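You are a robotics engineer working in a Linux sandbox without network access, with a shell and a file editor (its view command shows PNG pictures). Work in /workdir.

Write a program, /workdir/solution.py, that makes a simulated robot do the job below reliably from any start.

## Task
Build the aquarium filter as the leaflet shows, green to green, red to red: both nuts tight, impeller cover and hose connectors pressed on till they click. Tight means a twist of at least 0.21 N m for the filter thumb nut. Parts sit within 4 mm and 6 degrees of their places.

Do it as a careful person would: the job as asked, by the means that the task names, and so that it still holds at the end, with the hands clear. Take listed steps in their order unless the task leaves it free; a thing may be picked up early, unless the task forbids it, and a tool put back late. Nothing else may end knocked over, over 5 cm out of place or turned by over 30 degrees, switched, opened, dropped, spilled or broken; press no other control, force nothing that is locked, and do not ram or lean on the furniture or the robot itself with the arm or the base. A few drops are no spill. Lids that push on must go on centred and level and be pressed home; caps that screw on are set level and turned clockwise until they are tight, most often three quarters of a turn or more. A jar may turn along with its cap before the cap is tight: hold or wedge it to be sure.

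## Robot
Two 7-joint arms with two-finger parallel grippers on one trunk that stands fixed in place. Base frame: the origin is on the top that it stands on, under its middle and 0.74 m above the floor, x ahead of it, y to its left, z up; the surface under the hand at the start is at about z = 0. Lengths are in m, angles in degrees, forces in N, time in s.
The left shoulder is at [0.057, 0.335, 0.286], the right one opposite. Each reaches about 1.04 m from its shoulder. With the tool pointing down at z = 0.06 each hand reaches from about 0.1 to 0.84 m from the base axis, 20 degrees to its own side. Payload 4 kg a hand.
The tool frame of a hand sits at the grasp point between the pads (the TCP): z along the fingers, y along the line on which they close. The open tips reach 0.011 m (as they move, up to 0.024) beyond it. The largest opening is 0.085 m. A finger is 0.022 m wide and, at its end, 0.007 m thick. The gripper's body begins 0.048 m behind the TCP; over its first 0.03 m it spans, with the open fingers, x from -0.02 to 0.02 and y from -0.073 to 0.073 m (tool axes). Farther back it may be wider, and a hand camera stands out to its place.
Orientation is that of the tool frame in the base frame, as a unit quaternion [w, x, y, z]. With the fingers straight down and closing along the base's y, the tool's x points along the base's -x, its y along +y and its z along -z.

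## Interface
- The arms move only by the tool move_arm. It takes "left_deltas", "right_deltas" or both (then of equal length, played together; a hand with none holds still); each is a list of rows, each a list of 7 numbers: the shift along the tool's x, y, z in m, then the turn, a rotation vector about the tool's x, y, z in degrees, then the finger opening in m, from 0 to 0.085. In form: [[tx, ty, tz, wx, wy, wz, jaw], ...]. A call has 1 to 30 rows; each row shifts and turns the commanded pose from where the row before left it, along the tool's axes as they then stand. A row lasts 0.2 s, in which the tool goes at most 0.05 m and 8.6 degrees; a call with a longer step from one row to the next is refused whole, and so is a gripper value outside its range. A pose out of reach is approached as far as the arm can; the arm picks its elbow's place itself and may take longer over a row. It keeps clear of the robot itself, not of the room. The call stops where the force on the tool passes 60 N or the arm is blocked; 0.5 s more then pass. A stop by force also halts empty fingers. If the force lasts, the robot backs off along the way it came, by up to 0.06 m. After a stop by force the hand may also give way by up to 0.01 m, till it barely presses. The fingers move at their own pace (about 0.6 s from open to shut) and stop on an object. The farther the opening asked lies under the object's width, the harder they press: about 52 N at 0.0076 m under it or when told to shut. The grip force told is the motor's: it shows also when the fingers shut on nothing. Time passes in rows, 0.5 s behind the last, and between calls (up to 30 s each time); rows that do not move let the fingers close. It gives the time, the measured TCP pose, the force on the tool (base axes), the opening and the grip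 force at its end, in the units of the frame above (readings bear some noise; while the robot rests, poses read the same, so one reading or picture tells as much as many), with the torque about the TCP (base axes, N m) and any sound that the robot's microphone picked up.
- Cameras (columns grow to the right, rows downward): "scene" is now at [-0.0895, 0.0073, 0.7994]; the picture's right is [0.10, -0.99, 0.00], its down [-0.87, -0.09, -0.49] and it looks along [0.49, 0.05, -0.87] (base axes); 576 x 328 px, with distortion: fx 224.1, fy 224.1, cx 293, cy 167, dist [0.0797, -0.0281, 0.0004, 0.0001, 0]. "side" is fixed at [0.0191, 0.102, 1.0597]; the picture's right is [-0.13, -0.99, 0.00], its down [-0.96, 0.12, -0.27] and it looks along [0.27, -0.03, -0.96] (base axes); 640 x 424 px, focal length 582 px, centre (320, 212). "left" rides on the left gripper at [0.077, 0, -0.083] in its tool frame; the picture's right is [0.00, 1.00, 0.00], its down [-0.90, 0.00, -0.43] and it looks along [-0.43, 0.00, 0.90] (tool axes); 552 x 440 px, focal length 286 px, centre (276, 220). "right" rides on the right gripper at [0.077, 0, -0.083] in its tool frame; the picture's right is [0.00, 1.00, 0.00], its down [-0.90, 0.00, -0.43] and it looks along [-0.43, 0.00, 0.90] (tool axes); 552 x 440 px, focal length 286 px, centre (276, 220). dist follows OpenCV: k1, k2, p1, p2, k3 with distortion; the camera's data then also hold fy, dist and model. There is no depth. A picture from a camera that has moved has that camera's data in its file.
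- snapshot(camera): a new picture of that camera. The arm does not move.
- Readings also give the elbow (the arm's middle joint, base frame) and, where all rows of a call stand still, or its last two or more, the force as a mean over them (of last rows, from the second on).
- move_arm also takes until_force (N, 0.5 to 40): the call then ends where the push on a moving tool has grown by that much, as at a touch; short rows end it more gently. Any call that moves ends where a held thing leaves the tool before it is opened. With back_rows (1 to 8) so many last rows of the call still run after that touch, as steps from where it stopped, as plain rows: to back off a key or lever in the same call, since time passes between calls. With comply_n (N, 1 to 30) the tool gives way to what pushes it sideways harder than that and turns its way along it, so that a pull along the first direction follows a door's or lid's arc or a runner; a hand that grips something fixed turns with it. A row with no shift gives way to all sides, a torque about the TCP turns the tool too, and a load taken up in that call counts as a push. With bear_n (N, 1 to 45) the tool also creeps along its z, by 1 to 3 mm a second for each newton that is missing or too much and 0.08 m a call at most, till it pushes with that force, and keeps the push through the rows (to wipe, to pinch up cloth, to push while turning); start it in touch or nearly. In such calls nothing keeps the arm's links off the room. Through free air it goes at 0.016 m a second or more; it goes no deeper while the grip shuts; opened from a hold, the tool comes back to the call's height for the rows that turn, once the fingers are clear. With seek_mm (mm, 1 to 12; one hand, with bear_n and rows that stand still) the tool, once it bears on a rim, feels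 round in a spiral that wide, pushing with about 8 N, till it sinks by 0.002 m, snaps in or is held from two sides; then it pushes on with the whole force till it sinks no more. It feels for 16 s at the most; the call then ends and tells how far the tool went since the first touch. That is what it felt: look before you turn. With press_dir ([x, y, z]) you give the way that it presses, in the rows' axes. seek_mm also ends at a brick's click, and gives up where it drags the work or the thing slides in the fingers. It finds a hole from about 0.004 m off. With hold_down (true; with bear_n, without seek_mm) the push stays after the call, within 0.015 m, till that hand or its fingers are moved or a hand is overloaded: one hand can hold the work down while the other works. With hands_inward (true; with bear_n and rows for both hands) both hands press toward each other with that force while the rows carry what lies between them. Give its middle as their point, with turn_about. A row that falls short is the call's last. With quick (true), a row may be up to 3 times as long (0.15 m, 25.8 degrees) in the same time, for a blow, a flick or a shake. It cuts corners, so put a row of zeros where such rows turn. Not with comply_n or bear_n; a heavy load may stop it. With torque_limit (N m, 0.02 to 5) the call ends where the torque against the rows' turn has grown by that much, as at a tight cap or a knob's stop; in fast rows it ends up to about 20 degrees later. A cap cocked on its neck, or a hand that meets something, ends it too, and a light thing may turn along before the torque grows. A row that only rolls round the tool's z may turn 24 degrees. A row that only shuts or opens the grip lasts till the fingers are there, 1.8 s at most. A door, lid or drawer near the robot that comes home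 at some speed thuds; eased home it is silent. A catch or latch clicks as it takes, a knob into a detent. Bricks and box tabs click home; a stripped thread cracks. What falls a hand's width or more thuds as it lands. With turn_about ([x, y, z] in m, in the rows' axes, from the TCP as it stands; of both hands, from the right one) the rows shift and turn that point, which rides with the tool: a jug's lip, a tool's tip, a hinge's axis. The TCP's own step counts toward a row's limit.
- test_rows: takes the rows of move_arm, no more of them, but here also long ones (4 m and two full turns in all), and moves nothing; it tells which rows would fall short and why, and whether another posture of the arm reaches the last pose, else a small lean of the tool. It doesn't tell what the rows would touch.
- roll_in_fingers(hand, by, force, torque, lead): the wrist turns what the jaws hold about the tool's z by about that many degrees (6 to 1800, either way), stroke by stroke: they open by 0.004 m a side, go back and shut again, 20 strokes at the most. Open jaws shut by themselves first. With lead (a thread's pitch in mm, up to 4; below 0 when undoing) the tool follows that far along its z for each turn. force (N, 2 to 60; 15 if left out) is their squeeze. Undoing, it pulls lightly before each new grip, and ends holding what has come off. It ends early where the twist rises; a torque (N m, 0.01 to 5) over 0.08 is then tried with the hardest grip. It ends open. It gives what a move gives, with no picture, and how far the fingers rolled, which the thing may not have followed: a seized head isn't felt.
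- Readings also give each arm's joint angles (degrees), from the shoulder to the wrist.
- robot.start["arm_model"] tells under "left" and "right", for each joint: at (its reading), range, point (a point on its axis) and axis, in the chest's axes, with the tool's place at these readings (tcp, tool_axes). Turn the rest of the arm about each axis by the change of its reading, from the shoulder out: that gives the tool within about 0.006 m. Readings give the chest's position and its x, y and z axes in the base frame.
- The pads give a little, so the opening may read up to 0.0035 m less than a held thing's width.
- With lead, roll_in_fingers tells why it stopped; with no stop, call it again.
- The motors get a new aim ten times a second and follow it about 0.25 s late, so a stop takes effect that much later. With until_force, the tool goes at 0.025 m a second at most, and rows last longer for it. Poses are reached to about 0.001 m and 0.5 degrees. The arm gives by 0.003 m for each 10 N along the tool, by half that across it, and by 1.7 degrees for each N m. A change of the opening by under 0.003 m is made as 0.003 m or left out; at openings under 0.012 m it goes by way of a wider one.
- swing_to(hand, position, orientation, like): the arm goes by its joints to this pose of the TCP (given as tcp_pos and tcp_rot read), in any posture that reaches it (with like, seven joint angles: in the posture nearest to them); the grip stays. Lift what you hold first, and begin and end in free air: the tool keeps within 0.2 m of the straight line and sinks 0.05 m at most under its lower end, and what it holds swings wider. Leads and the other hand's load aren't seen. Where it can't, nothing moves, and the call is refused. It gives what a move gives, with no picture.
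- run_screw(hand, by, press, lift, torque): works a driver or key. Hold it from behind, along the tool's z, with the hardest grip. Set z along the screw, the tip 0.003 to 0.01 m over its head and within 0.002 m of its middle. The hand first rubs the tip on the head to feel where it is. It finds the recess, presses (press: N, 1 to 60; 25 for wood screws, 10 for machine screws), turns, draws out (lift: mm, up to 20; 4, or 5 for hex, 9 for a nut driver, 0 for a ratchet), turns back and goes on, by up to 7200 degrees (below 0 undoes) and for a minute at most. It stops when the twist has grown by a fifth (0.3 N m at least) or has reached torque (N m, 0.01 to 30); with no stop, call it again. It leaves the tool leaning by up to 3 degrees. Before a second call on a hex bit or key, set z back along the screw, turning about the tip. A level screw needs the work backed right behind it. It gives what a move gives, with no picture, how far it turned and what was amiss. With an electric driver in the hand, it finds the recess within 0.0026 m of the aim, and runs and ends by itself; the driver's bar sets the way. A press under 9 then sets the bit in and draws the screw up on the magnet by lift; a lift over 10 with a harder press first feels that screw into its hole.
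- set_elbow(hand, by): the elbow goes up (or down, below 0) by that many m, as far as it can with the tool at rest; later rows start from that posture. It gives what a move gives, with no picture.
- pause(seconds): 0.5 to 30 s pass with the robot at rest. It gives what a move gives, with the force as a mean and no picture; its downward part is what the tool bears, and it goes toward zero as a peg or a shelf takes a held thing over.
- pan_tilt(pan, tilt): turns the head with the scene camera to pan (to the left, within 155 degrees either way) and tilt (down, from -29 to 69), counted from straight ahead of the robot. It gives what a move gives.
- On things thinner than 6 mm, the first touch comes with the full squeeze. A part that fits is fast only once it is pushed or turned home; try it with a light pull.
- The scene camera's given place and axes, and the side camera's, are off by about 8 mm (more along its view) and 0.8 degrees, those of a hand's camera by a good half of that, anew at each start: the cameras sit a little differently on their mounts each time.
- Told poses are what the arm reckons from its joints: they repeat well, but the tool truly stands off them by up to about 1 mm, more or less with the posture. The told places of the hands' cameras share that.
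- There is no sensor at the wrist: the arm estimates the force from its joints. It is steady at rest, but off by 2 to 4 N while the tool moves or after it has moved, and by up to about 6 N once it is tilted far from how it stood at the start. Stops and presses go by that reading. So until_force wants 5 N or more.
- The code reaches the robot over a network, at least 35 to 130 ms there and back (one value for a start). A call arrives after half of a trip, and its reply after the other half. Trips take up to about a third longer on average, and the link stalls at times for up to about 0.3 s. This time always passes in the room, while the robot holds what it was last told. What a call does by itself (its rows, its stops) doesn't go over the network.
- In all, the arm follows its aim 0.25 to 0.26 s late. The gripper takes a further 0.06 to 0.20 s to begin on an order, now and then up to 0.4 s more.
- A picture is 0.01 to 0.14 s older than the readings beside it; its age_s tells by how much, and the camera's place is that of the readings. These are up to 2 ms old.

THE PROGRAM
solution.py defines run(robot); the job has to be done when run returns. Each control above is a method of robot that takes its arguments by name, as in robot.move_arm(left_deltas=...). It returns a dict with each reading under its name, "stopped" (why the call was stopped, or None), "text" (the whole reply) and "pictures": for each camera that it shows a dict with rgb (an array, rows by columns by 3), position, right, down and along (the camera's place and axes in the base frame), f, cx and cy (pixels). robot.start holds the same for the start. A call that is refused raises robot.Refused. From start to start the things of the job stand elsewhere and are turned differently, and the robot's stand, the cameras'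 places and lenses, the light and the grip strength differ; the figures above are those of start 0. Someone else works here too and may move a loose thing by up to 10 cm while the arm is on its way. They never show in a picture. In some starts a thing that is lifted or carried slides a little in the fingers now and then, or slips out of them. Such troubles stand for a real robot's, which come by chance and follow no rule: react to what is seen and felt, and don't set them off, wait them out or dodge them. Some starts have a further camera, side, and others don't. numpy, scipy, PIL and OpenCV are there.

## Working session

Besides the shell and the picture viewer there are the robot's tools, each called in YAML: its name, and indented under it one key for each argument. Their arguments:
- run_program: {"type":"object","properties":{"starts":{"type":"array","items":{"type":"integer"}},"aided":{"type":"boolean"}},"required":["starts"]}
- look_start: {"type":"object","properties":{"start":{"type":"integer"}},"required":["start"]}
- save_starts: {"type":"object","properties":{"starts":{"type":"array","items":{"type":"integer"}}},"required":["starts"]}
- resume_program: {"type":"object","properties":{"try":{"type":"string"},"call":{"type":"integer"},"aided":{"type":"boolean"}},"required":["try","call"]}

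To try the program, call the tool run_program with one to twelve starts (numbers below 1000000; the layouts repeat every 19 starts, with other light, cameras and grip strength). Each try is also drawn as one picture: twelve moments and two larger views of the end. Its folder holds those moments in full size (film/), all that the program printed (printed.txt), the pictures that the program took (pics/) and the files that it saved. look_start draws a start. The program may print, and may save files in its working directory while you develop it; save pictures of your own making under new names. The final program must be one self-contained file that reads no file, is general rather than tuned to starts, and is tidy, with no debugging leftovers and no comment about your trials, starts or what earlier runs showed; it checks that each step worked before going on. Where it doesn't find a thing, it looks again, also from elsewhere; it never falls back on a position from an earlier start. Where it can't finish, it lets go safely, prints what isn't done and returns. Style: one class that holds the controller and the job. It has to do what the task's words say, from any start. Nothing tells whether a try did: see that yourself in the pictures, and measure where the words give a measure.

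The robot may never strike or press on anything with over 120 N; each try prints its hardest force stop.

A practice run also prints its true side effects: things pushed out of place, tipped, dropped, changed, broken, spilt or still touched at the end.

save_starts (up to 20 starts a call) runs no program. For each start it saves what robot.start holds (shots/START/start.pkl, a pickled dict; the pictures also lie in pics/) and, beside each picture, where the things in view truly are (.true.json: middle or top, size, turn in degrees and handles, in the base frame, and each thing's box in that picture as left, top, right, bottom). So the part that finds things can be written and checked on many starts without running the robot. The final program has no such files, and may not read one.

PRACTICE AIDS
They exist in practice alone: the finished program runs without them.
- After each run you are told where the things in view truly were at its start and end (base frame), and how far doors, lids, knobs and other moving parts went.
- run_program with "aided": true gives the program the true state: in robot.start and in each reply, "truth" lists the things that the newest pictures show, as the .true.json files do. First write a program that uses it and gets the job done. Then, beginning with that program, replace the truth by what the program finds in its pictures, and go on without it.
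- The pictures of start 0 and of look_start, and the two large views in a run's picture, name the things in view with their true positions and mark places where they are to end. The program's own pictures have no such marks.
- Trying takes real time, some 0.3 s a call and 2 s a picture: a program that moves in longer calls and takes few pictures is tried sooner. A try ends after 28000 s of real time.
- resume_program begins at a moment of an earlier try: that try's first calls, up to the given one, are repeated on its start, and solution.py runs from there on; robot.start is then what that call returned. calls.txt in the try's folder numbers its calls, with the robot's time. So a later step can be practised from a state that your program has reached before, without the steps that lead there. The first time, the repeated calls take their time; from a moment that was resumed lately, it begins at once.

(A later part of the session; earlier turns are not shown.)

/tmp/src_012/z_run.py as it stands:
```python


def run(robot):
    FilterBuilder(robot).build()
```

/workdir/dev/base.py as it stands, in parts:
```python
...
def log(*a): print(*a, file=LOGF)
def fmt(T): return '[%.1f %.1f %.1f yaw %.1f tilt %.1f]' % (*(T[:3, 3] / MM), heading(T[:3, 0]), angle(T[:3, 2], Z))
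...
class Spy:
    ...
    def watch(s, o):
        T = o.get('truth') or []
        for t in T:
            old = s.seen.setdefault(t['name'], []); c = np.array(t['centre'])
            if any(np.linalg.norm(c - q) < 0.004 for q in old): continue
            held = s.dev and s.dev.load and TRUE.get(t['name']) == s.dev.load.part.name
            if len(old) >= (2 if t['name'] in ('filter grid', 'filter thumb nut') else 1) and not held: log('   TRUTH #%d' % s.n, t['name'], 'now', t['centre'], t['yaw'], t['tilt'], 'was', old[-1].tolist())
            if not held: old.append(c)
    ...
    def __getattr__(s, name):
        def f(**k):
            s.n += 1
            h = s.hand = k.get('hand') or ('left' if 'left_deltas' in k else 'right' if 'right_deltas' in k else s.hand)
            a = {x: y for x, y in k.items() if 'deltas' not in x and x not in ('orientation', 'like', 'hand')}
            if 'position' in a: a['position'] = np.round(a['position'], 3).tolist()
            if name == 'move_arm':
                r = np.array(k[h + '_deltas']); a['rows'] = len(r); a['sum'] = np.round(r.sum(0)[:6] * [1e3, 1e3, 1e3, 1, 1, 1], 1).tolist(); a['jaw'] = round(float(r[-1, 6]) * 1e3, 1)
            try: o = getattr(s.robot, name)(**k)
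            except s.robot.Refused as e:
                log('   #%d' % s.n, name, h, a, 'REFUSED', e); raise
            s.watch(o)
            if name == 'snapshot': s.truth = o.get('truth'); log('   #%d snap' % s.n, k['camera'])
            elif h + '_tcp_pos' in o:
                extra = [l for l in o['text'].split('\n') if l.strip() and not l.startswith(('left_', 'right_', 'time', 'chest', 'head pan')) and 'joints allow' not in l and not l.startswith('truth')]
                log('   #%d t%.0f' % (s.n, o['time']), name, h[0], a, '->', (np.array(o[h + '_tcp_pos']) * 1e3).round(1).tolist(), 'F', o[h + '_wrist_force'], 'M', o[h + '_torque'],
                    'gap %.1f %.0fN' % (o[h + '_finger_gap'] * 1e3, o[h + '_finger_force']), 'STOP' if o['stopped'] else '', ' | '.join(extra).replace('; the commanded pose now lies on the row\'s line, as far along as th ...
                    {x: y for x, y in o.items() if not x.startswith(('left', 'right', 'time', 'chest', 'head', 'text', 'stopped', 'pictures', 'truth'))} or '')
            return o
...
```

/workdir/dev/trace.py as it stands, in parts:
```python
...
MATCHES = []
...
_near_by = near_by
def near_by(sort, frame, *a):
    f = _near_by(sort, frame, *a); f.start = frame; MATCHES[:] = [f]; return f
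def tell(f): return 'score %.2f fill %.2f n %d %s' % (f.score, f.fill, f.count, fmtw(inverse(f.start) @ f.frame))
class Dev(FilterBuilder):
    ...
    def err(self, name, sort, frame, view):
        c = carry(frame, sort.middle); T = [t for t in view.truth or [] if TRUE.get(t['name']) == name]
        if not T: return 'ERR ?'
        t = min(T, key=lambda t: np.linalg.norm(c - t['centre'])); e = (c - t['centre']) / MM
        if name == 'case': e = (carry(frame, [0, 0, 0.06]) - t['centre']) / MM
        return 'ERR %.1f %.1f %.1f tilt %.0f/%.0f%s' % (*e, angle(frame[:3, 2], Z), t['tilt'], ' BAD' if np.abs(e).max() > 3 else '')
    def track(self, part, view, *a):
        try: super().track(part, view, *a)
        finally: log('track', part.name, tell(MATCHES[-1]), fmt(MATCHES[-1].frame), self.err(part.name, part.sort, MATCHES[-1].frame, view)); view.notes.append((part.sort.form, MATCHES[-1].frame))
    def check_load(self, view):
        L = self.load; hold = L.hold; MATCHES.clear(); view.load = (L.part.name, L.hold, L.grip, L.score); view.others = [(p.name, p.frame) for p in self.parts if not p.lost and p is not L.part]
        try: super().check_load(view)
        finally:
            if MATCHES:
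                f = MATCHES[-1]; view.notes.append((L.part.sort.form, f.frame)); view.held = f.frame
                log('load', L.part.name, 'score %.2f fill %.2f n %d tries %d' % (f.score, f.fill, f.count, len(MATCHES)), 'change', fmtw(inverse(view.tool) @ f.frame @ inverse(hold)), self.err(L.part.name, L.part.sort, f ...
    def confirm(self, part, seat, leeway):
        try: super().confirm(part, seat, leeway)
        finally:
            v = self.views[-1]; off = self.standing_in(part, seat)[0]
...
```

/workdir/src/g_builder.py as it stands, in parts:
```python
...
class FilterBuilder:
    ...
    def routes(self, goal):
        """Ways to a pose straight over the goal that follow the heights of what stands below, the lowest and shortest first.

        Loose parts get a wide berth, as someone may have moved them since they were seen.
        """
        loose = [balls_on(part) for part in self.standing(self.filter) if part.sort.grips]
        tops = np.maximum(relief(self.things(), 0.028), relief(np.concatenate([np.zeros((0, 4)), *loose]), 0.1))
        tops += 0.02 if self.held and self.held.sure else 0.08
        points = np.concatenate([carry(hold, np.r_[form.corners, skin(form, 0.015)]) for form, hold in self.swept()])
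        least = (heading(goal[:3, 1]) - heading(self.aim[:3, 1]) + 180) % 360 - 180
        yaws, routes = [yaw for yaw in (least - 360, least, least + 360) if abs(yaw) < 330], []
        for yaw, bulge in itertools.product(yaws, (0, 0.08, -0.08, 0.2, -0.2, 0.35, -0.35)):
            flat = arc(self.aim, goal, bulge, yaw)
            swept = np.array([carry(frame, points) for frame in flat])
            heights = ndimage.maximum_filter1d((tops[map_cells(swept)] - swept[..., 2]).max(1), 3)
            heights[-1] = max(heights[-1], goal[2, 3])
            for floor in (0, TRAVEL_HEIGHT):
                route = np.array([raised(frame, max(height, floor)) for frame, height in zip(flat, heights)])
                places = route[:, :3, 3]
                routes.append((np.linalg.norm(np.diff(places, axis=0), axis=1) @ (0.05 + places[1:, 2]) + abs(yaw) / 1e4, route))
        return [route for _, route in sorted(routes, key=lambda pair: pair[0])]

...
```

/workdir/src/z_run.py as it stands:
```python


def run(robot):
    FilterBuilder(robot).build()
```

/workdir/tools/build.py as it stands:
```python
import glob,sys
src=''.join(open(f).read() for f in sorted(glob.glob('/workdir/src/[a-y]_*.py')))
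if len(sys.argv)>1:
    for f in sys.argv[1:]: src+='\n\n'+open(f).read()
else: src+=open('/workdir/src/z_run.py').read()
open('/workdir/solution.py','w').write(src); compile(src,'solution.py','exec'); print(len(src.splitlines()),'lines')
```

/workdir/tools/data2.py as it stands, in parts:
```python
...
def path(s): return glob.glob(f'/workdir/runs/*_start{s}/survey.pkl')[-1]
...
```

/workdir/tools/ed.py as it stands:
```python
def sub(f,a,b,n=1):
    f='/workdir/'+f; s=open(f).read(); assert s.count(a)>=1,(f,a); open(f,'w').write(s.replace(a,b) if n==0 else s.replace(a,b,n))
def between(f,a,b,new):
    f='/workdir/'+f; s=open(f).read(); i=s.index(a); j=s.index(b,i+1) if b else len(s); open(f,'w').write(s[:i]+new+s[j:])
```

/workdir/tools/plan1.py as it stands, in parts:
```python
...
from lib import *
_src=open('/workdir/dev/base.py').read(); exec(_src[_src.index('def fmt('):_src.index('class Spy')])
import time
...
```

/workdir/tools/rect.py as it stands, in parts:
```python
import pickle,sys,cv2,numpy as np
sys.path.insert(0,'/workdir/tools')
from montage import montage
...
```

```bash
cd /workdir && cat src/f_parts.py
```

```text
# ---------------------------------------------------------------- the parts and their places

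def grips(width, tip, squeeze, leans, yaws=(0,), fits=True, base=LEVEL):
    """Ways to hold a part, each with the tool's pose in the part's frame.

    The fingers close on the width, by squeeze more than that, and reach down to the height tip over the base (all in
    mm). They lean about the line on which they close. With a grip that fits, the part can go into the filter.
    """
    made = []
    for yaw, lean in itertools.product(yaws, sorted({sign * lean for lean in leans for sign in (1, -1)})):
        corner = BITE * abs(math.cos(math.radians(lean))) + 11 * MM * abs(math.sin(math.radians(lean)))
        pinch = base @ turn(Z, yaw) @ pose(z=tip * MM + corner) @ turn(Y, lean)
        made.append(Record(frame=pinch @ pose(z=fingertip(width * MM) - BITE) @ DOWN, width=width * MM,
                           squeeze=squeeze * MM, lean=abs(lean), fits=fits))
    return made


def overturned(middle):
    return pose(z=2 * middle[2]) @ turn(Y, 180)


def kind(form, colours, marks=(), tilts=(LEVEL,), yaws=(0,), holds=(), entry=0):
    """A sort of part: how it looks, how it can lie, and how it is held.

    Marks are colours with the shapes that show them. Turned by the yaws it looks the same, and a plain box does so
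    upside down too. Entry is how far (mm) over its seat it first meets the filter.
    """
    rim = np.concatenate([outline(solid, 0.002)[:, 0] for solid in form.solids])
    middle, upright = (rim.min(0) + rim.max(0)) / 2, [turn(Z, yaw) for yaw in yaws]
    twins = upright + [twin @ overturned(middle) for twin in upright if len(form.solids) == 1]
    rests = [pose(*-carry(tilt, middle)[:2], -carry(tilt, rim)[:, 2].min()) @ tilt for tilt in tilts]
    return Record(form=form, skin=skin(form), middle=middle, size=np.linalg.norm((rim - middle), axis=1).max(),
                  colours=colours, marks=[(shown, skin(mark)) for shown, mark in ((colours, form), *marks)], rests=rests,
                  upright=upright, twins=twins, round=len(yaws) > 6, grips=holds, entry=entry * MM)


def with_part(sort, part, seat):
    """The filter's kind once a part sits in it."""
    added = [Record(**{**vars(solid), 'frame': seat @ solid.frame}) for solid in part.form.solids]
    return kind(shape(*sort.form.solids, *added, step=3), sort.colours)


def medium(form, colours, thickness, squeeze):
    return kind(form, colours, tilts=(LEVEL, turn(Y, 90), turn(X, 90)), yaws=(0, 180), entry=90,
                holds=grips(78.7, 70, squeeze, (0, 15, 30, 45)) + grips(78.7, 60, squeeze, (60, 90), fits=False)
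                + grips(thickness, 65, min(squeeze, 10), (0, 30, 45, 60, 90), [90], False))


def lid_grips():
    """The lid would hide the case from a camera that leans over it, so such grips only serve to move it."""
    holds = grips(43, 38, 7, (0, 15, 30, 45), (90, 270))
    for grip in holds:
        grip.fits = grip.frame[2, 0] < 0.01
    return holds


def connector(colours, mark):
    by_barbs, by_socket = grips(15, 26, 6, [0]), grips(23.6, 1.5, 4, (20, 40, 50, 60, 80, 100, 120), fits=False)
    by_ends = grips(48, -6, 4, (0, 15), (90, 270), False, pose(z=24 * MM) @ turn(Y, 90))
    return kind(CONNECTOR, colours, [(mark, CONNECTOR)], (LEVEL, turn(Y, 101)), ALL_ROUND, by_barbs + by_socket + by_ends, 11)


ALL_ROUND = range(0, 360, 30)
TUMBLING = (20, 35, 45, 55, 75, 90, 105, 120, 135)
KINDS = {
    'case': kind(CASE, PALE | DARK | ORANGE | BLUE | RED | GREEN,
                 holds=[grip for y in (-43, 43) for grip in grips(4, 52, 4, (0, 20), (0, 180), False, pose(-25 * MM, y * MM))]),
    'lid': kind(LID, DARK | RED | GREEN, [(RED, shape(drum((36, 38), 16, 58))), (GREEN, shape(drum((36, 38), 16, -58)))],
                (LEVEL, turn(X, 90), turn(X, -90)), holds=lid_grips(), entry=50),
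    'carbon cartridge': medium(CARBON, ORANGE, 30.4, 3),
    'blue foam': medium(FOAM, BLUE, 38.8, 20),
    'black foam': medium(FOAM, DARK, 38.8, 20),
    'stand': kind(STAND, TEAL | PALE | DARK, [(TEAL, shape(block((5, 65), 48, (0, 5))))]),
    'grid': kind(GRID, PALE | DARK, tilts=[turn(Y, 90)], yaws=(0, 180), holds=grips(80, 70, 3, (0, 15, 30, 45)), entry=64),
    'cover': kind(COVER, PALE, tilts=[turn(Y, tilt) for tilt in (0, 90, 138, 180)], yaws=ALL_ROUND, entry=15,
                  holds=grips(16, 21.5, 6, [0]) + grips(44, 1.5, 4, TUMBLING, fits=False)),
    'nut': kind(NUT, PALE, tilts=[turn(Y, tilt) for tilt in (0, 90, 180)], yaws=ALL_ROUND, entry=14,
                holds=grips(27, 4, 4, [0]) + grips(27, 1.5, 4, TUMBLING, fits=False)),
    'impeller': kind(IMPELLER, YELLOW | DARK, [(YELLOW, shape(drum((28, 43), 12)))],
                     [turn(Y, tilt) for tilt in (0, 76, 180)], range(0, 360, 60),
                     grips(26, 36, 2.5, [0]) + grips(28, 20, 5, TUMBLING, fits=False)
                     + grips(14, 1.5, 4, (75, 90, 105), fits=False), entry=36),
    'red connector': connector(RED | ORANGE, RED),
    'green connector': connector(GREEN, GREEN),
}
STAND_SLOTS = (pose(-5 * MM, 0, 5 * MM), pose(-50 * MM, 0, 5 * MM))
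LEAFLET = [('impeller', 71, 32.5), ('cover', 71, 60.5), ('grid', 1.4, 6), ('grid', -52.3, 6), ('carbon cartridge', 24, 6),
           ('blue foam', -25.4, 6), ('black foam', -79, 6), ('lid', 0, 70), ('nut', 110, 106), ('nut', -110, 106),
           ('red connector', 58, 106.7), ('green connector', -58, 106.7)]


def near_by(sort, frame, views, shift):
    """Fits a standing part that should be within the shift of a pose, but may have been pushed farther."""
    close = match(sort, frame, views, play(sort, frame, shift, 0.0006))
    starts = [pose(*0.012 * np.array(step)) @ frame for step in itertools.product((-1, 0, 1), repeat=2)]
    rough = max((match(sort, start, views, play(sort, start, 0.005), 24) for start in starts), key=lambda found: found.worth)
    far = match(sort, rough.frame, views, play(sort, rough.frame, 0.001, 0.0006))
    return far if far.worth > close.worth + 0.05 and far.count > 0.8 * close.count else close


def in_fingers(load, views, slides, swivels):
    """Fits a held part, starting from slides along the fingers and swivels between them; small changes are preferred."""
    sort, tool = load.part.sort, views[0].tool
    if sort.form is FOAM:
        half = np.where(np.abs(load.hold[1, :3]) > 0.7, views[0].gap / 2, FOAM.halves[0]) / MM
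        sort = Record(**{**vars(sort), 'form': shape(block(*half, pose(*sort.middle)), step=3)})
    pinch, fits = pose(z=fingertip(load.grip.width) - BITE), []
    before = inverse(pinch) @ load.hold
    for slide, swivel in itertools.product(slides, swivels):
        start = pose(z=slide) @ turn(Y, swivel) @ before
        freedom = np.diag([0.002, 0.0002, 0.002, *np.radians([0.3, 2.5, 0.5])]) @ adjoint(inverse(start)).T
        found = fit(sort.form, tool @ pinch @ start, views, freedom, 14)
        shift, turned = gap_between(tool @ pinch, found.frame @ inverse(before))
        found.fill = fill(sort, found.frame, views)
        found.worth = found.score + (found.fill - halo(sort, found.frame, views)) / 3 - 3 * shift - turned / 250
        fits.append(found)
    return max(fits, key=lambda found: found.worth)


def in_seat(sort, seat, views):
    """Fits a part at all heights at which it can stick over its seat; the seat itself is preferred."""
    fits = []
    for height in np.arange(0, sort.entry + 0.008, 0.005):
        start = raised(seat, height)
        fits.append(match(sort, start, views, play(sort, start, 0.0004 if sort.round else 0.001, 0.0012), 8))
        fits[-1].worth -= 0.1 * (fits[-1].frame[2, 3] > seat[2, 3] + 0.003)
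    return best_of(fits)


def raised(frame, height):
    return pose(z=height) @ frame


def at_height(frame, height):
    return raised(frame, height - frame[2, 3])


def beads(points, radius):
    """Balls (x, y, z, radius) strung closely along a line through the points."""
    string = np.concatenate([np.linspace(a, b, 2 + int(np.linalg.norm(np.subtract(b, a)) / 0.02))
                             for a, b in itertools.pairwise(points)])
    return np.c_[string, np.full(len(string), radius)]


def balls_on(part):
    return np.pad(carry(part.frame, part.sort.skin), ((0, 0), (0, 1)))


def mast(pan):
    """Balls that fill the mast: its foot, the plate on that, and the leaning pole, which turn with the head."""
    plate, pole = carry(turn(Z, pan), [[(-0.11, 0, 0.1), (0.055, 0, 0.1)], [(0, 0, 0.1), (-0.12, 0, 0.8)]])
    return np.r_[beads([0 * Z, 0.03 * Z], 0.049), beads([0.05 * Z, 0.08 * Z], 0.038), beads(plate, 0.028), beads(pole, 0.025)]


def clearance(form, frames, balls):
    """How far the shape keeps from the balls, at each of its poses."""
    if not len(frames):
        return np.zeros(0)
    swept = np.concatenate([carry(frame, form.corners) for frame in frames])
    for axis in (1, 0, 2):
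        balls = balls[abs(balls[:, axis] - np.clip(balls[:, axis], swept[:, axis].min(), swept[:, axis].max())) < balls[:, 3] + 0.04]
    low, high, gaps = form.corners.min(0), form.corners.max(0), []
    for frame in frames:
        local = carry(inverse(frame), balls[:, :3])
        near = (np.maximum(low - local, local - high).max(1) - balls[:, 3]) < 0.04
        gaps.append((distance(form, local[near]) - balls[near, 3]).min(initial=0.04))
    return np.array(gaps)


def map_cells(points):
    """Rows and columns of the table's map under the points."""
    cells = np.clip((points[..., :2] - MAP_CORNER) / CELL, 0, np.subtract(MAP_SIZE, 1)).astype(int)
    return cells[..., 1], cells[..., 0]


def relief(balls, berth):
    """Map of how high the balls reach within a berth round each cell."""
    tops = np.zeros(MAP_SIZE[::-1], np.float32)
    np.maximum.at(tops, map_cells(balls), balls[:, 2] + balls[:, 3])
    return cv2.dilate(tops, cv2.getStructuringElement(cv2.MORPH_ELLIPSE, (2 * round(berth / CELL) + 1,) * 2))


def arc(start, goal, bulge, yaw):
    """Poses at height zero on a bulging way from one pose to another, turning by the yaw about the vertical."""
    way = (goal - start)[:2, 3]
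    aside = bulge * np.array([-way[1], way[0]]) / (np.linalg.norm(way) + 1e-9)
    facing = pose(rotation=start[:3, :3])
    tipping = twist_of(inverse(turn(Z, yaw) @ facing) @ pose(rotation=goal[:3, :3]))
    count = int(np.clip(max((np.linalg.norm(way) + abs(bulge)) / 0.022, gap_between(start, goal)[1] / 7, abs(yaw) / 7), 2, 26))
    return [pose(*start[:2, 3] + share * way + 4 * share * (1 - share) * aside) @ turn(Z, share * yaw) @ facing
            @ nudge(share * tipping) for share in np.linspace(0, 1, count + 1)]


def lowest(form, frame):
    return carry(frame, form.corners)[:, 2].min()


def points_down(tool):
    """Whether a tool pose reaches down steeply enough, with its fingers closing along a level line."""
    return tool[2, 2] < -0.42 and abs(tool[2, 1]) < 0.25
```

```bash
cd /workdir && cat > /tmp/e1.py <<'EOF'
import sys; sys.path.insert(0,'/workdir/tools')
from ed import *
sub('dev/trace.py', "f = _near_by(sort, frame, *a); f.start = frame; MATCHES[:] = [f]; return f", "f = _near_by(sort, frame, *a); f.start = frame; NEAR.append(f); return f\nNEAR = []")
between('dev/trace.py', "    def track(self, part, view, *a):", "    def check_load", '''    def track(self, part, view, *a):
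        NEAR.clear()
        try: super().track(part, view, *a)
        finally:
            f = NEAR[0]
            log('track', part.name, tell(f), fmt(f.frame), self.err(part.name, part.sort, f.frame, view), 'flip %.2f' % (NEAR[1].worth - f.worth) if len(NEAR) > 1 else ''); view.notes.append((part.sort.form, f.frame))
    def convey(self, goal):
        t = time.process_time(); ok = super().convey(goal); log('convey', ok, 'cpu %.1f' % (time.process_time() - t)); return ok
    def vault(self, goal, *a):
        ok = super().vault(goal, *a)
        if self.held or not ok: log('vault', ok, 'LOADED' if self.held else '')
        return ok
''')
sub('dev/base.py', "            s.watch(o)\n", "            if name == 'test_rows':\n                log('   #%d test' % s.n, h[0], len(k[h + '_deltas']), o['text'][:160].replace('\\n', ' ')); return o\n            s.watch(o)\n")
sub('src/g_builder.py', """                places = route[:, :3, 3]
                routes.append((np.linalg.norm(np.diff(places, axis=0), axis=1) @ (0.05 + places[1:, 2]) + abs(yaw) / 1e4, route))
""", """                places = np.array([self.aim, *route, goal])[:, :3, 3]
                steps = np.linalg.norm(np.diff(places, axis=0), axis=1)
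                routes.append((steps @ (0.05 + (places[1:, 2] + places[:-1, 2]) / 2) + abs(yaw) / 1e4, route))
""")
EOF
python3 /tmp/e1.py; cat tools/ed.py; grep -n "def track" -A14 dev/trace.py; cat src/a_geometry.py | sed -n 1,60p
```

```text
def sub(f,a,b,n=1):
    f='/workdir/'+f; s=open(f).read(); assert s.count(a)>=1,(f,a); open(f,'w').write(s.replace(a,b) if n==0 else s.replace(a,b,n))
def between(f,a,b,new):
    f='/workdir/'+f; s=open(f).read(); i=s.index(a); j=s.index(b,i+1) if b else len(s); open(f,'w').write(s[:i]+new+s[j:])
37:    def track(self, part, view, *a):
38-        NEAR.clear()
39-        try: super().track(part, view, *a)
40-        finally:
41-            f = NEAR[0]
42-            log('track', part.name, tell(f), fmt(f.frame), self.err(part.name, part.sort, f.frame, view), 'flip %.2f' % (NEAR[1].worth - f.worth) if len(NEAR) > 1 else ''); view.notes.append((part.sort.form, f.frame))
43-    def convey(self, goal):
44-        t = time.process_time(); ok = super().convey(goal); log('convey', ok, 'cpu %.1f' % (time.process_time() - t)); return ok
45-    def vault(self, goal, *a):
46-        ok = super().vault(goal, *a)
47-        if self.held or not ok: log('vault', ok, 'LOADED' if self.held else '')
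48-        return ok
49-    def check_load(self, view):
50-        L = self.load; hold = L.hold; MATCHES.clear(); view.load = (L.part.name, L.hold, L.grip, L.score); view.others = [(p.name, p.frame) for p in self.parts if not p.lost and p is not L.part]
51-        try: super().check_load(view)
import functools
import itertools
import math
from types import SimpleNamespace as Record

import cv2
import numpy as np
from scipy import ndimage
from scipy.spatial.distance import cdist
from scipy.spatial.transform import Rotation

MM = 0.001
X, Y, Z = np.eye(3)


# ---------------------------------------------------------------- poses

def turn(axis, degrees):
    """Pose that turns about an axis through the origin."""
    return pose(rotation=cv2.Rodrigues(np.asarray(axis, float) * math.radians(degrees))[0])


def pose(x=0.0, y=0.0, z=0.0, rotation=None):
    result = np.eye(4)
    result[:3, 3] = x, y, z
    if rotation is not None:
        result[:3, :3] = rotation
    return result


def inverse(frame):
    return pose(*(-frame[:3, 3] @ frame[:3, :3]), frame[:3, :3].T)


def carry(frame, points):
    return np.asarray(points) @ frame[:3, :3].T + frame[:3, 3]


def nudge(twist):
    """Pose for a small shift (m) and rotation vector (rad)."""
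    return pose(*twist[:3], cv2.Rodrigues(np.array(twist[3:], float))[0])


def twist_of(frame):
    return np.r_[frame[:3, 3], Rotation.from_matrix(frame[:3, :3]).as_rotvec()]


def adjoint(frame):
    """Matrix that rewrites a twist given in the frame into the axes that the frame is given in."""
    result = np.kron(np.eye(2), frame[:3, :3])
    result[:3, 3:] = np.cross(frame[:3, 3], frame[:3, :3].T).T
    return result


def gap_between(first, second):
    """Distance (m) and angle (degrees) between two poses."""
    twist = twist_of(inverse(first) @ second)
    return np.linalg.norm(twist[:3]), math.degrees(np.linalg.norm(twist[3:]))
```

```bash
cd /workdir && python3 tools/build.py dev/base.py dev/trace.py && python3 -c "import ast;ast.parse(open('solution.py').read())" && wc solution.py
```

```text
1846 lines
 1846 11669 97143 solution.py
```

run_program:
  starts: [84,87,89,86]
  aided: true

```text
start 84: the program ran to its end; ended at 392 s after 182 calls; force stops 0; side effects: none; picture: runs/017_start84/film.png
truly, at the start (base frame, m): filter case middle [0.177, -0.155, 0.06], turned -108.0 degrees; filter impeller middle [0.402, 0.121, 0.022], turned 111.0 degrees; filter grid middle [0.238, 0.185, 0.05], turned -86.0 degrees; filter grid middle [0.242, 0.14, 0.05], turned -86.0 degrees; black filter foam middle [0.115, 0.051, 0.045], turned -23.0 degrees; blue filter foam middle [0.399, -0.051, 0.045], turned 6.0 degrees; carbon cartridge middle [0.412, 0.194, 0.045], turned -78.0 degrees; filter lid middle [0.382, -0.266, 0.028], turned -79.0 degrees; impeller cover middle [0.14, -0.344, 0.017], turned 90.0 degrees; filter thumb nut middle [0.21, -0.33, 0.009], turned -49.0 degrees; filter thumb nut middle [0.264, -0.363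, 0.009], turned -25.0 degrees; green hose connector middle [0.166, -0.449, 0.011], turned -124.0 degrees; red hose connector middle [0.292, -0.422, 0.011], turned -4.0 degrees; aquarium filter leaflet middle [0.579, -0.073, 0.133], turned -91.0 degrees
truly, at the end (base frame, m): filter case middle [0.208, -0.139, 0.06], turned -98.0 degrees; filter impeller middle [0.198, -0.209, 0.054], turned -97.0 degrees; filter grid middle [0.238, 0.185, 0.05], turned -86.0 degrees; filter grid middle [0.242, 0.14, 0.05], turned -86.0 degrees; black filter foam middle [0.115, 0.051, 0.045], turned -23.0 degrees; blue filter foam middle [0.399, -0.051, 0.045], turned 6.0 degrees; carbon cartridge middle [0.412, 0.194, 0.045], turned -78.0 degrees; filter lid middle [0.382, -0.266, 0.028], turned -79.0 degrees; impeller cover middle [0.25, -0.53, 0.017], turned 119.0 degrees; filter thumb nut middle [0.21, -0.33, 0.009], turned -49.0 degrees; filter thumb nut middle [0.264, -0.363, 0.009], turned -25.0 degrees; green hose connector middle [0.166, -0.449, 0.011], turned -124.0 degrees; red hose connector middle [0.292, -0.422, 0.011], turned -4.0 degrees; fountain motor base middle [0.27, 0.67, 0.051], turned -90.0 degrees
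Stopped: the right hand finds no way. Not fitted: cover, grid, grid, carbon cartridge, blue foam, black foam, lid, nut, nut, red connector, green connector.
10 setbacks

start 87: the program ran to its end; ended at 1521 s after 703 calls; force stops 0; side effects: none; picture: runs/017_start87/film.png
truly, at the start (base frame, m): filter case middle [0.226, -0.045, 0.06], turned -93.0 degrees; filter impeller middle [0.076, -0.027, 0.022], turned -5.0 degrees; filter grid middle [0.18, 0.242, 0.05], turned -102.0 degrees; filter grid middle [0.17, 0.198, 0.05], turned -102.0 degrees; black filter foam middle [0.463, 0.295, 0.045], turned 113.0 degrees; blue filter foam middle [0.321, 0.191, 0.045], turned 37.0 degrees; carbon cartridge middle [0.089, -0.107, 0.045], turned -15.0 degrees; filter lid middle [0.367, -0.109, 0.028], turned 102.0 degrees; impeller cover middle [0.234, -0.346, 0.017], turned 178.0 degrees; filter thumb nut middle [0.109, -0.184, 0.009], turned 89.0 degrees; filter thumb nut middle [0.204, -0.251, 0.009], turned -95.0 degrees; red hose connector middle [0.022, -0.208, 0.011], turned -93.0 degrees; aquarium filter leaflet middle [0.576, -0.054, 0.133], turned -87.0 degrees
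truly, at the end (base frame, m): filter case middle [0.226, -0.045, 0.06], turned -92.0 degrees; filter impeller middle [0.223, -0.116, 0.054], turned -93.0 degrees; filter grid middle [0.18, 0.242, 0.05], turned -102.0 degrees; filter grid middle [0.17, 0.198, 0.05], turned -102.0 degrees; black filter foam middle [0.463, 0.295, 0.045], turned 113.0 degrees; blue filter foam middle [0.321, 0.191, 0.045], turned 37.0 degrees; carbon cartridge middle [0.37, -0.351, 0.045], turned -135.0 degrees; filter lid middle [0.367, -0.109, 0.028], turned 102.0 degrees; impeller cover middle [0.223, -0.116, 0.077], turned -125.0 degrees; filter thumb nut middle [0.109, -0.184, 0.009], turned 89.0 degrees; filter thumb nut middle [0.204, -0.251, 0.009], turned -95.0 degrees; green hose connector middle [0.139, -0.398, 0.011], turned -29.0 degrees; red hose connector middle [0.022, -0.208, 0.011], turned -93.0 degrees
Stopped: the grid is not to be found. Not fitted: grid, grid, carbon cartridge, blue foam, black foam, lid, nut, nut, red connector, green connector.
9 setbacks

start 89: the program ran to its end; ended at 287 s after 131 calls; force stops 0; side effects: none; picture: runs/017_start89/film.png
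truly, at the start (base frame, m): filter case middle [0.285, -0.25, 0.06], turned -90.0 degrees; filter impeller middle [0.467, -0.103, 0.022], turned -131.0 degrees; filter grid middle [0.287, 0.025, 0.05], turned -95.0 degrees; filter grid middle [0.283, -0.02, 0.05], turned -95.0 degrees; black filter foam middle [0.406, -0.006, 0.045], turned -121.0 degrees; blue filter foam middle [0.139, 0.068, 0.045], turned 48.0 degrees; carbon cartridge middle [0.383, -0.13, 0.045], turned -154.0 degrees; filter lid middle [0.429, -0.356, 0.028], turned -81.0 degrees; impeller cover middle [0.16, -0.414, 0.017], turned -103.0 degrees; filter thumb nut middle [0.16, -0.577, 0.009], turned 98.0 degrees; filter thumb nut middle [0.345, -0.661, 0.009], turned 82.0 degrees; green hose connector middle [0.177, -0.321, 0.011], turned -31.0 degrees; red hose connector middle [0.15, -0.252, 0.011], turned 120.0 degrees; aquarium filter leaflet middle [0.625, -0.241, 0.133], turned -95.0 degrees; drip stand middle [0.282, -0.024, 0.013], turned -95.0 degrees; fountain crown middle [0.385, 0.168, 0.01], turned -90.0 degrees
truly, at the end (base frame, m): filter case middle [0.285, -0.25, 0.06], turned -90.0 degrees; filter impeller middle [0.467, -0.103, 0.022], turned -131.0 degrees; filter grid middle [0.287, 0.025, 0.05], turned -95.0 degrees; filter grid middle [0.283, -0.02, 0.05], turned -95.0 degrees; black filter foam middle [0.406, -0.006, 0.045], turned -121.0 degrees; blue filter foam middle [0.139, 0.068, 0.045], turned 48.0 degrees; carbon cartridge middle [0.383, -0.13, 0.045], turned -154.0 degrees; filter lid middle [0.429, -0.356, 0.028], turned -81.0 degrees; impeller cover middle [0.25, -0.5, 0.017], turned -103.0 degrees; filter thumb nut middle [0.16, -0.577, 0.009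], turned 98.0 degrees; filter thumb nut middle [0.345, -0.661, 0.009], turned 82.0 degrees; green hose connector middle [0.176, -0.323, 0.011], turned -68.0 degrees; red hose connector middle [0.132, -0.171, 0.011], turned 50.0 degrees; fountain basin middle [0.325, 0.725, 0.019], turned -90.0 degrees
Stopped: no hand can take the green connector. Not fitted: impeller, cover, grid, grid, carbon cartridge, blue foam, black foam, lid, nut, nut, red connector, green connector.
9 setbacks

start 86: the program ran to its end; ended at 548 s after 409 calls; force stops 7, the hardest at 76 N; side effects: af cover is still touched; picture: runs/017_start86/film.png
truly, at the start (base frame, m): filter case middle [0.229, -0.088, 0.06], turned -92.0 degrees; filter impeller middle [0.454, 0.067, 0.022], turned 98.0 degrees; filter grid middle [0.179, 0.181, 0.05], turned -109.0 degrees; filter grid middle [0.165, 0.139, 0.05], turned -109.0 degrees; black filter foam middle [0.408, 0.207, 0.045], turned -96.0 degrees; blue filter foam middle [0.304, 0.166, 0.045], turned -98.0 degrees; carbon cartridge middle [0.331, 0.314, 0.045], turned 95.0 degrees; filter lid middle [0.391, -0.147, 0.028], turned -101.0 degrees; impeller cover middle [0.369, 0.045, 0.017], turned 28.0 degrees; filter thumb nut middle [0.153, -0.251, 0.009], turned -132.0 degrees; filter thumb nut middle [0.076, -0.194, 0.009], turned 113.0 degrees; green hose connector middle [0.313, -0.35, 0.011], turned 148.0 degrees; red hose connector middle [0.264, -0.294, 0.011], turned -2.0 degrees; aquarium filter leaflet middle [0.587, -0.072, 0.133], turned -91.0 degrees; mailer leaflet middle [0.811, -0.12, 0.133], turned 90.0 degrees
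truly, at the end (base frame, m): filter case middle [0.229, -0.088, 0.06], turned -92.0 degrees; filter impeller middle [0.463, 0.037, 0.012], turned -5.0 degrees; filter grid middle [0.179, 0.181, 0.05], turned -109.0 degrees; filter grid middle [0.165, 0.139, 0.05], turned -109.0 degrees; black filter foam middle [0.408, 0.207, 0.045], turned -96.0 degrees; blue filter foam middle [0.304, 0.166, 0.045], turned -98.0 degrees; carbon cartridge middle [0.331, 0.314, 0.045], turned 95.0 degrees; filter lid middle [0.384, -0.158, 0.028], turned -101.0 degrees; impeller cover middle [0.373, -0.054, 0.053], turned 1.0 degrees; filter thumb nut middle [0.153, -0.251, 0.009], turned -132.0 degrees; filter thumb nut middle [0.076, -0.194, 0.009], turned 113.0 degrees; green hose connector middle [0.313, -0.35, 0.011], turned 148.0 degrees; red hose connector middle [0.264, -0.294, 0.011], turned -2.0 degrees; aquarium filter leaflet middle [0.587, -0.072, 0.133], turned -91.0 degrees; drip stand middle [0.163, 0.135, 0.013], turned -109.0 degrees; fountain crown middle [0.335, 0.368, 0.01], turned -90.0 degrees
Stopped: stopped in row 4 (left hand): the force on the tool passed its limit at 62 N (the readings are from after the stop); the commanded pose is now the measured one. Not fitted: impeller, cover, grid, grid, carbon cartridge, blue foam, black foam, lid, nut, nut, red connector, green connector.
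The hand could not be cleared: stopped in row 2 (left hand): the force on the tool passed its limit at 70 N (the readings are from after the stop); the commanded pose is now the measured one.
9 setbacks
```

```bash
cd /workdir; for s in 84 87 89 86; do echo "=== $s"; grep -nE "^(=====|SETBACK|END|pick|set down|vault|convey False|stock|   TRUTH)" runs/017_start$s/log.txt | cut -c1-230; done
```

```text
=== 84
3:===== survey #2
62:stock 31s case [177.2 -155.0 0.0 yaw -108.2 tilt 0.0]; lid [382.7 -266.2 0.0 yaw -78.6 tilt 0.0]; carbon cartridge [412.2 193.9 0.0 yaw 99.0 tilt 0.0]; blue foam [399.2 -50.5 -0.3 yaw 6.2 tilt 0.0]; black foam [114.5 51.7 -0.3 
63:===== make_room #58
64:pick case left lean 0 fits False cost 1.3 cpu 36
78:   TRUTH #70 filter case now [0.208, -0.139, 0.06] -98.0 0 was [0.177, -0.155, 0.06]
85:===== clear_round_case #74
86:===== impeller #74
87:pick impeller left lean 0 fits True cost 1.4 cpu 40
102:SETBACK #86 stopped in row 3 (left hand): the held thing left the tool; the commanded pose is now the measured one
118:stock 4s impeller [402.7 120.4 0.0 yaw 111.1 tilt 0.0];
119:pick impeller left lean 0 fits True cost 1.4 cpu 44
159:   TRUTH #129 filter impeller now [0.198, -0.209, 0.054] -97.0 0 was [0.402, 0.121, 0.022]
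167:===== cover #133
168:pick cover right lean 55 fits False cost 4.2 cpu 50
187:set down [100.0 -170.0 0.0 yaw 180.0 tilt 0.0]
189:convey False cpu 0.1
195:vault False LOADED
196:vault False LOADED
197:SETBACK #154 the right hand finds no way
199:set down [100.0 -170.0 0.0 yaw 180.0 tilt 0.0]
201:convey False cpu 0.1
202:vault False LOADED
203:vault False LOADED
204:SETBACK #156 the right hand finds no way
206:set down [100.0 -170.0 0.0 yaw 180.0 tilt 0.0]
208:convey False cpu 0.1
209:vault False LOADED
210:vault False LOADED
211:SETBACK #158 the right hand finds no way
213:set down [100.0 -170.0 0.0 yaw 180.0 tilt 0.0]
215:convey False cpu 0.1
216:vault False LOADED
217:vault False LOADED
218:SETBACK #160 the right hand finds no way
220:set down [100.0 -170.0 0.0 yaw 180.0 tilt 0.0]
222:convey False cpu 0.1
223:vault False LOADED
224:vault False LOADED
225:SETBACK #162 the right hand finds no way
227:set down [100.0 -170.0 0.0 yaw 180.0 tilt 0.0]
229:convey False cpu 0.1
230:vault False LOADED
231:vault False LOADED
232:SETBACK #164 the right hand finds no way
234:set down [100.0 -170.0 0.0 yaw 180.0 tilt 0.0]
236:convey False cpu 0.1
237:vault False LOADED
238:vault False LOADED
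239:SETBACK #166 the right hand finds no way
241:set down [100.0 -170.0 0.0 yaw 180.0 tilt 0.0]
243:convey False cpu 0.1
244:vault False LOADED
245:vault False LOADED
246:SETBACK #168 the right hand finds no way
248:set down [100.0 -170.0 0.0 yaw 180.0 tilt 0.0]
250:convey False cpu 0.1
251:vault False LOADED
252:vault False LOADED
253:SETBACK #170 the right hand finds no way
255:set down [250.1 -530.0 0.1 yaw 30.0 tilt 0.3]
265:   TRUTH #179 impeller cover now [0.25, -0.53, 0.017] 119.0 0 was [0.14, -0.344, 0.017]
270:END ['impeller #86: stopped in row 3 (left hand): the held thing left ', 'cover #154: the right hand finds no way', 'cover #156: the right hand finds no way', 'cover #158: the right hand finds no way', 'cover #160: the right h
=== 87
3:===== survey #2
62:stock 32s case [224.9 -45.3 0.0 yaw -92.7 tilt 0.1]; lid [367.8 -108.8 0.0 yaw 101.6 tilt 0.0]; carbon cartridge [87.7 -108.1 0.0 yaw 165.3 tilt 0.0]; blue foam LOST; black foam [463.5 295.2 -0.3 yaw 113.0 tilt 0.0]; stand LOST
63:===== make_room #58
64:===== clear_round_case #58
65:===== impeller #58
67:pick carbon cartridge right lean 30 fits False cost 2.2 cpu 39
85:set down [369.7 -350.4 0.2 yaw 44.4 tilt 0.6]
95:   TRUTH #81 carbon cartridge now [0.37, -0.351, 0.045] -135.0 0 was [0.089, -0.107, 0.045]
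99:pick impeller left lean 0 fits True cost 7.0 cpu 39
143:   TRUTH #113 filter impeller now [0.223, -0.116, 0.054] -93.0 0 was [0.076, -0.027, 0.022]
151:===== cover #117
152:pick cover left lean 20 fits False cost 1.2 cpu 43
170:set down [280.0 -440.0 0.0 yaw 120.0 tilt 0.0]
180:   TRUTH #139 impeller cover now [0.28, -0.441, 0.017] -152.0 0 was [0.234, -0.346, 0.017]
184:pick cover right lean 0 fits True cost 4.3 cpu 44
226:   TRUTH #172 impeller cover now [0.223, -0.116, 0.077] -125.0 0 was [0.28, -0.441, 0.017]
230:===== grid #174
287:stock 7s blue foam LOST; stand LOST; grid LOST; grid LOST;
288:SETBACK #230 the grid is not to be found
348:stock 6s blue foam LOST; stand LOST; grid LOST; grid LOST;
349:SETBACK #289 the grid is not to be found
409:stock 7s blue foam LOST; stand LOST; grid LOST; grid LOST;
410:SETBACK #348 the grid is not to be found
470:stock 8s blue foam LOST; stand LOST; grid LOST; grid LOST;
471:SETBACK #407 the grid is not to be found
531:stock 7s blue foam LOST; stand LOST; grid LOST; grid LOST;
532:SETBACK #466 the grid is not to be found
592:stock 7s blue foam LOST; stand LOST; grid LOST; grid LOST;
593:SETBACK #525 the grid is not to be found
653:stock 7s blue foam LOST; stand LOST; grid LOST; grid LOST;
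654:SETBACK #584 the grid is not to be found
714:stock 7s blue foam LOST; stand LOST; grid LOST; grid LOST;
715:SETBACK #643 the grid is not to be found
775:stock 7s blue foam LOST; stand LOST; grid LOST; grid LOST;
776:SETBACK #702 the grid is not to be found
778:END ['grid #230: the grid is not to be found', 'grid #289: the grid is not to be found', 'grid #348: the grid is not to be found', 'grid #407: the grid is not to be found', 'grid #466: the grid is not to be found', 'grid #525:
=== 89
3:===== survey #2
62:stock 32s case [282.8 -250.4 0.0 yaw -89.9 tilt 0.0]; lid [426.5 -356.2 0.0 yaw -80.4 tilt 0.0]; carbon cartridge [382.1 -130.6 0.0 yaw 25.6 tilt 0.1]; blue foam [139.1 67.3 -0.3 yaw -132.0 tilt 0.0]; black foam [405.1 -6.2 -0.
63:===== make_room #58
64:===== clear_round_case #58
65:pick red connector left lean 0 fits False cost 2.0 cpu 38
82:set down [130.1 -193.5 20.1 yaw 18.7 tilt 101.2]
92:   TRUTH #79 red hose connector now [0.132, -0.171, 0.011] 50.0 101 was [0.15, -0.252, 0.011]
96:pick cover right lean 45 fits False cost 2.0 cpu 41
115:set down [249.9 -499.7 0.5 yaw 120.1 tilt 1.2]
125:   TRUTH #104 impeller cover now [0.25, -0.5, 0.017] -103.0 0 was [0.16, -0.414, 0.017]
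129:SETBACK #106 no hand can take the green connector
133:SETBACK #109 no hand can take the green connector
137:SETBACK #112 no hand can take the green connector
141:SETBACK #115 no hand can take the green connector
145:SETBACK #118 no hand can take the green connector
149:SETBACK #121 no hand can take the green connector
153:SETBACK #124 no hand can take the green connector
157:SETBACK #127 no hand can take the green connector
161:SETBACK #130 no hand can take the green connector
163:END ['clear_round_case #106: no hand can take the green connector', 'clear_round_case #109: no hand can take the green connector', 'clear_round_case #112: no hand can take the green connector', 'clear_round_case #115: no hand 
=== 86
3:===== survey #2
62:stock 31s case [229.3 -88.7 0.0 yaw -91.6 tilt 0.0]; lid [391.3 -147.1 0.0 yaw -100.7 tilt 0.0]; carbon cartridge [331.9 314.0 0.0 yaw 94.9 tilt 0.0]; blue foam [304.0 166.0 -0.3 yaw 82.3 tilt 0.0]; black foam [408.5 206.6 -0.3
63:===== make_room #58
64:===== clear_round_case #58
65:===== impeller #58
66:pick impeller left lean 0 fits True cost 2.6 cpu 35
85:SETBACK #73 stopped in row 4 (left hand): the held thing left the tool; the commanded pose is now the measured one
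87:   TRUTH #75 filter impeller now [0.463, 0.037, 0.012] -5.0 76 was [0.454, 0.067, 0.022]
102:stock 4s impeller [463.5 57.1 7.3 yaw -77.6 tilt 74.8];
103:pick lid left lean 0 fits True cost 1.2 cpu 41
120:set down [369.8 -139.9 0.6 yaw -100.7 tilt 0.4]
130:   TRUTH #109 filter lid now [0.37, -0.14, 0.028] -101.0 0 was [0.391, -0.147, 0.028]
134:pick lid left lean 0 fits True cost 1.3 cpu 44
152:set down [369.9 -139.8 0.8 yaw -100.7 tilt 0.4]
165:pick lid left lean 0 fits True cost 1.3 cpu 46
183:set down [369.9 -139.9 0.5 yaw -100.8 tilt 0.3]
196:pick lid left lean 0 fits True cost 1.3 cpu 49
214:set down [369.7 -139.9 0.5 yaw -100.8 tilt 0.6]
227:pick lid left lean 0 fits True cost 1.3 cpu 51
245:set down [369.9 -139.9 0.7 yaw -100.9 tilt 0.4]
258:pick lid left lean 0 fits True cost 1.3 cpu 53
276:set down [369.9 -139.8 0.8 yaw -101.1 tilt 0.4]
289:pick lid left lean 0 fits True cost 1.3 cpu 56
307:set down [369.9 -139.9 0.6 yaw -101.0 tilt 0.3]
320:SETBACK #255 the impeller cannot be taken so that it goes in
324:pick lid left lean 0 fits True cost 1.3 cpu 58
341:set down [369.9 -139.9 0.7 yaw -101.1 tilt 0.4]
354:pick lid left lean 0 fits True cost 1.3 cpu 60
372:set down [369.7 -139.9 0.7 yaw -101.1 tilt 0.6]
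385:pick lid left lean 0 fits True cost 1.3 cpu 63
403:set down [369.9 -139.9 0.7 yaw -101.1 tilt 0.3]
416:pick lid left lean 0 fits True cost 1.3 cpu 65
431:SETBACK #341 stopped in row 3 (left hand): the held thing left the tool; the commanded pose is now the measured one
435:pick cover left lean 0 fits True cost 1.1 cpu 67
452:set down [370.0 -50.0 0.1 yaw 120.0 tilt 0.1]
462:SETBACK #364 stopped in row 2 (left hand): the force on the tool passed its limit at 70 N (the readings are from after the stop); the commanded pose is now the measured one
464:set down [370.0 -50.0 0.0 yaw 120.0 tilt 0.0]
472:   TRUTH #371 filter lid now [0.374, -0.145, 0.028] -101.0 0 was [0.37, -0.14, 0.028]
475:SETBACK #372 stopped in row 2 (left hand): the force on the tool passed its limit at 76 N (the readings are from after the stop); the commanded pose is now the measured one
477:set down [370.0 -49.9 0.1 yaw 120.0 tilt 0.3]
485:   TRUTH #379 filter lid now [0.379, -0.15, 0.028] -101.0 0 was [0.374, -0.145, 0.028]
488:SETBACK #380 stopped in row 2 (left hand): the force on the tool passed its limit at 72 N (the readings are from after the stop); the commanded pose is now the measured one
490:set down [369.9 -49.8 0.2 yaw 120.0 tilt 0.6]
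499:SETBACK #387 stopped in row 4 (left hand): the force on the tool passed its limit at 66 N (the readings are from after the stop); the commanded pose is now the measured one
501:set down [369.9 -49.8 0.3 yaw 120.0 tilt 0.8]
510:SETBACK #394 stopped in row 4 (left hand): the force on the tool passed its limit at 62 N (the readings are from after the stop); the commanded pose is now the measured one
512:set down [369.9 -49.9 0.2 yaw 120.0 tilt 0.6]
520:   TRUTH #401 filter lid now [0.382, -0.154, 0.028] -101.0 0 was [0.379, -0.15, 0.028]
522:SETBACK #401 stopped in row 4 (left hand): the force on the tool passed its limit at 62 N (the readings are from after the stop); the commanded pose is now the measured one
524:set down [369.9 -49.9 0.2 yaw 120.0 tilt 0.5]
532:   TRUTH #408 filter lid now [0.384, -0.158, 0.028] -101.0 0 was [0.382, -0.154, 0.028]
535:END ['impeller #73: stopped in row 4 (left hand): the held thing left ', 'impeller #255: the impeller cannot be taken so that it goes in', 'impeller #341: stopped in row 3 (left hand): the held thing left ', 'impeller #364: st
```

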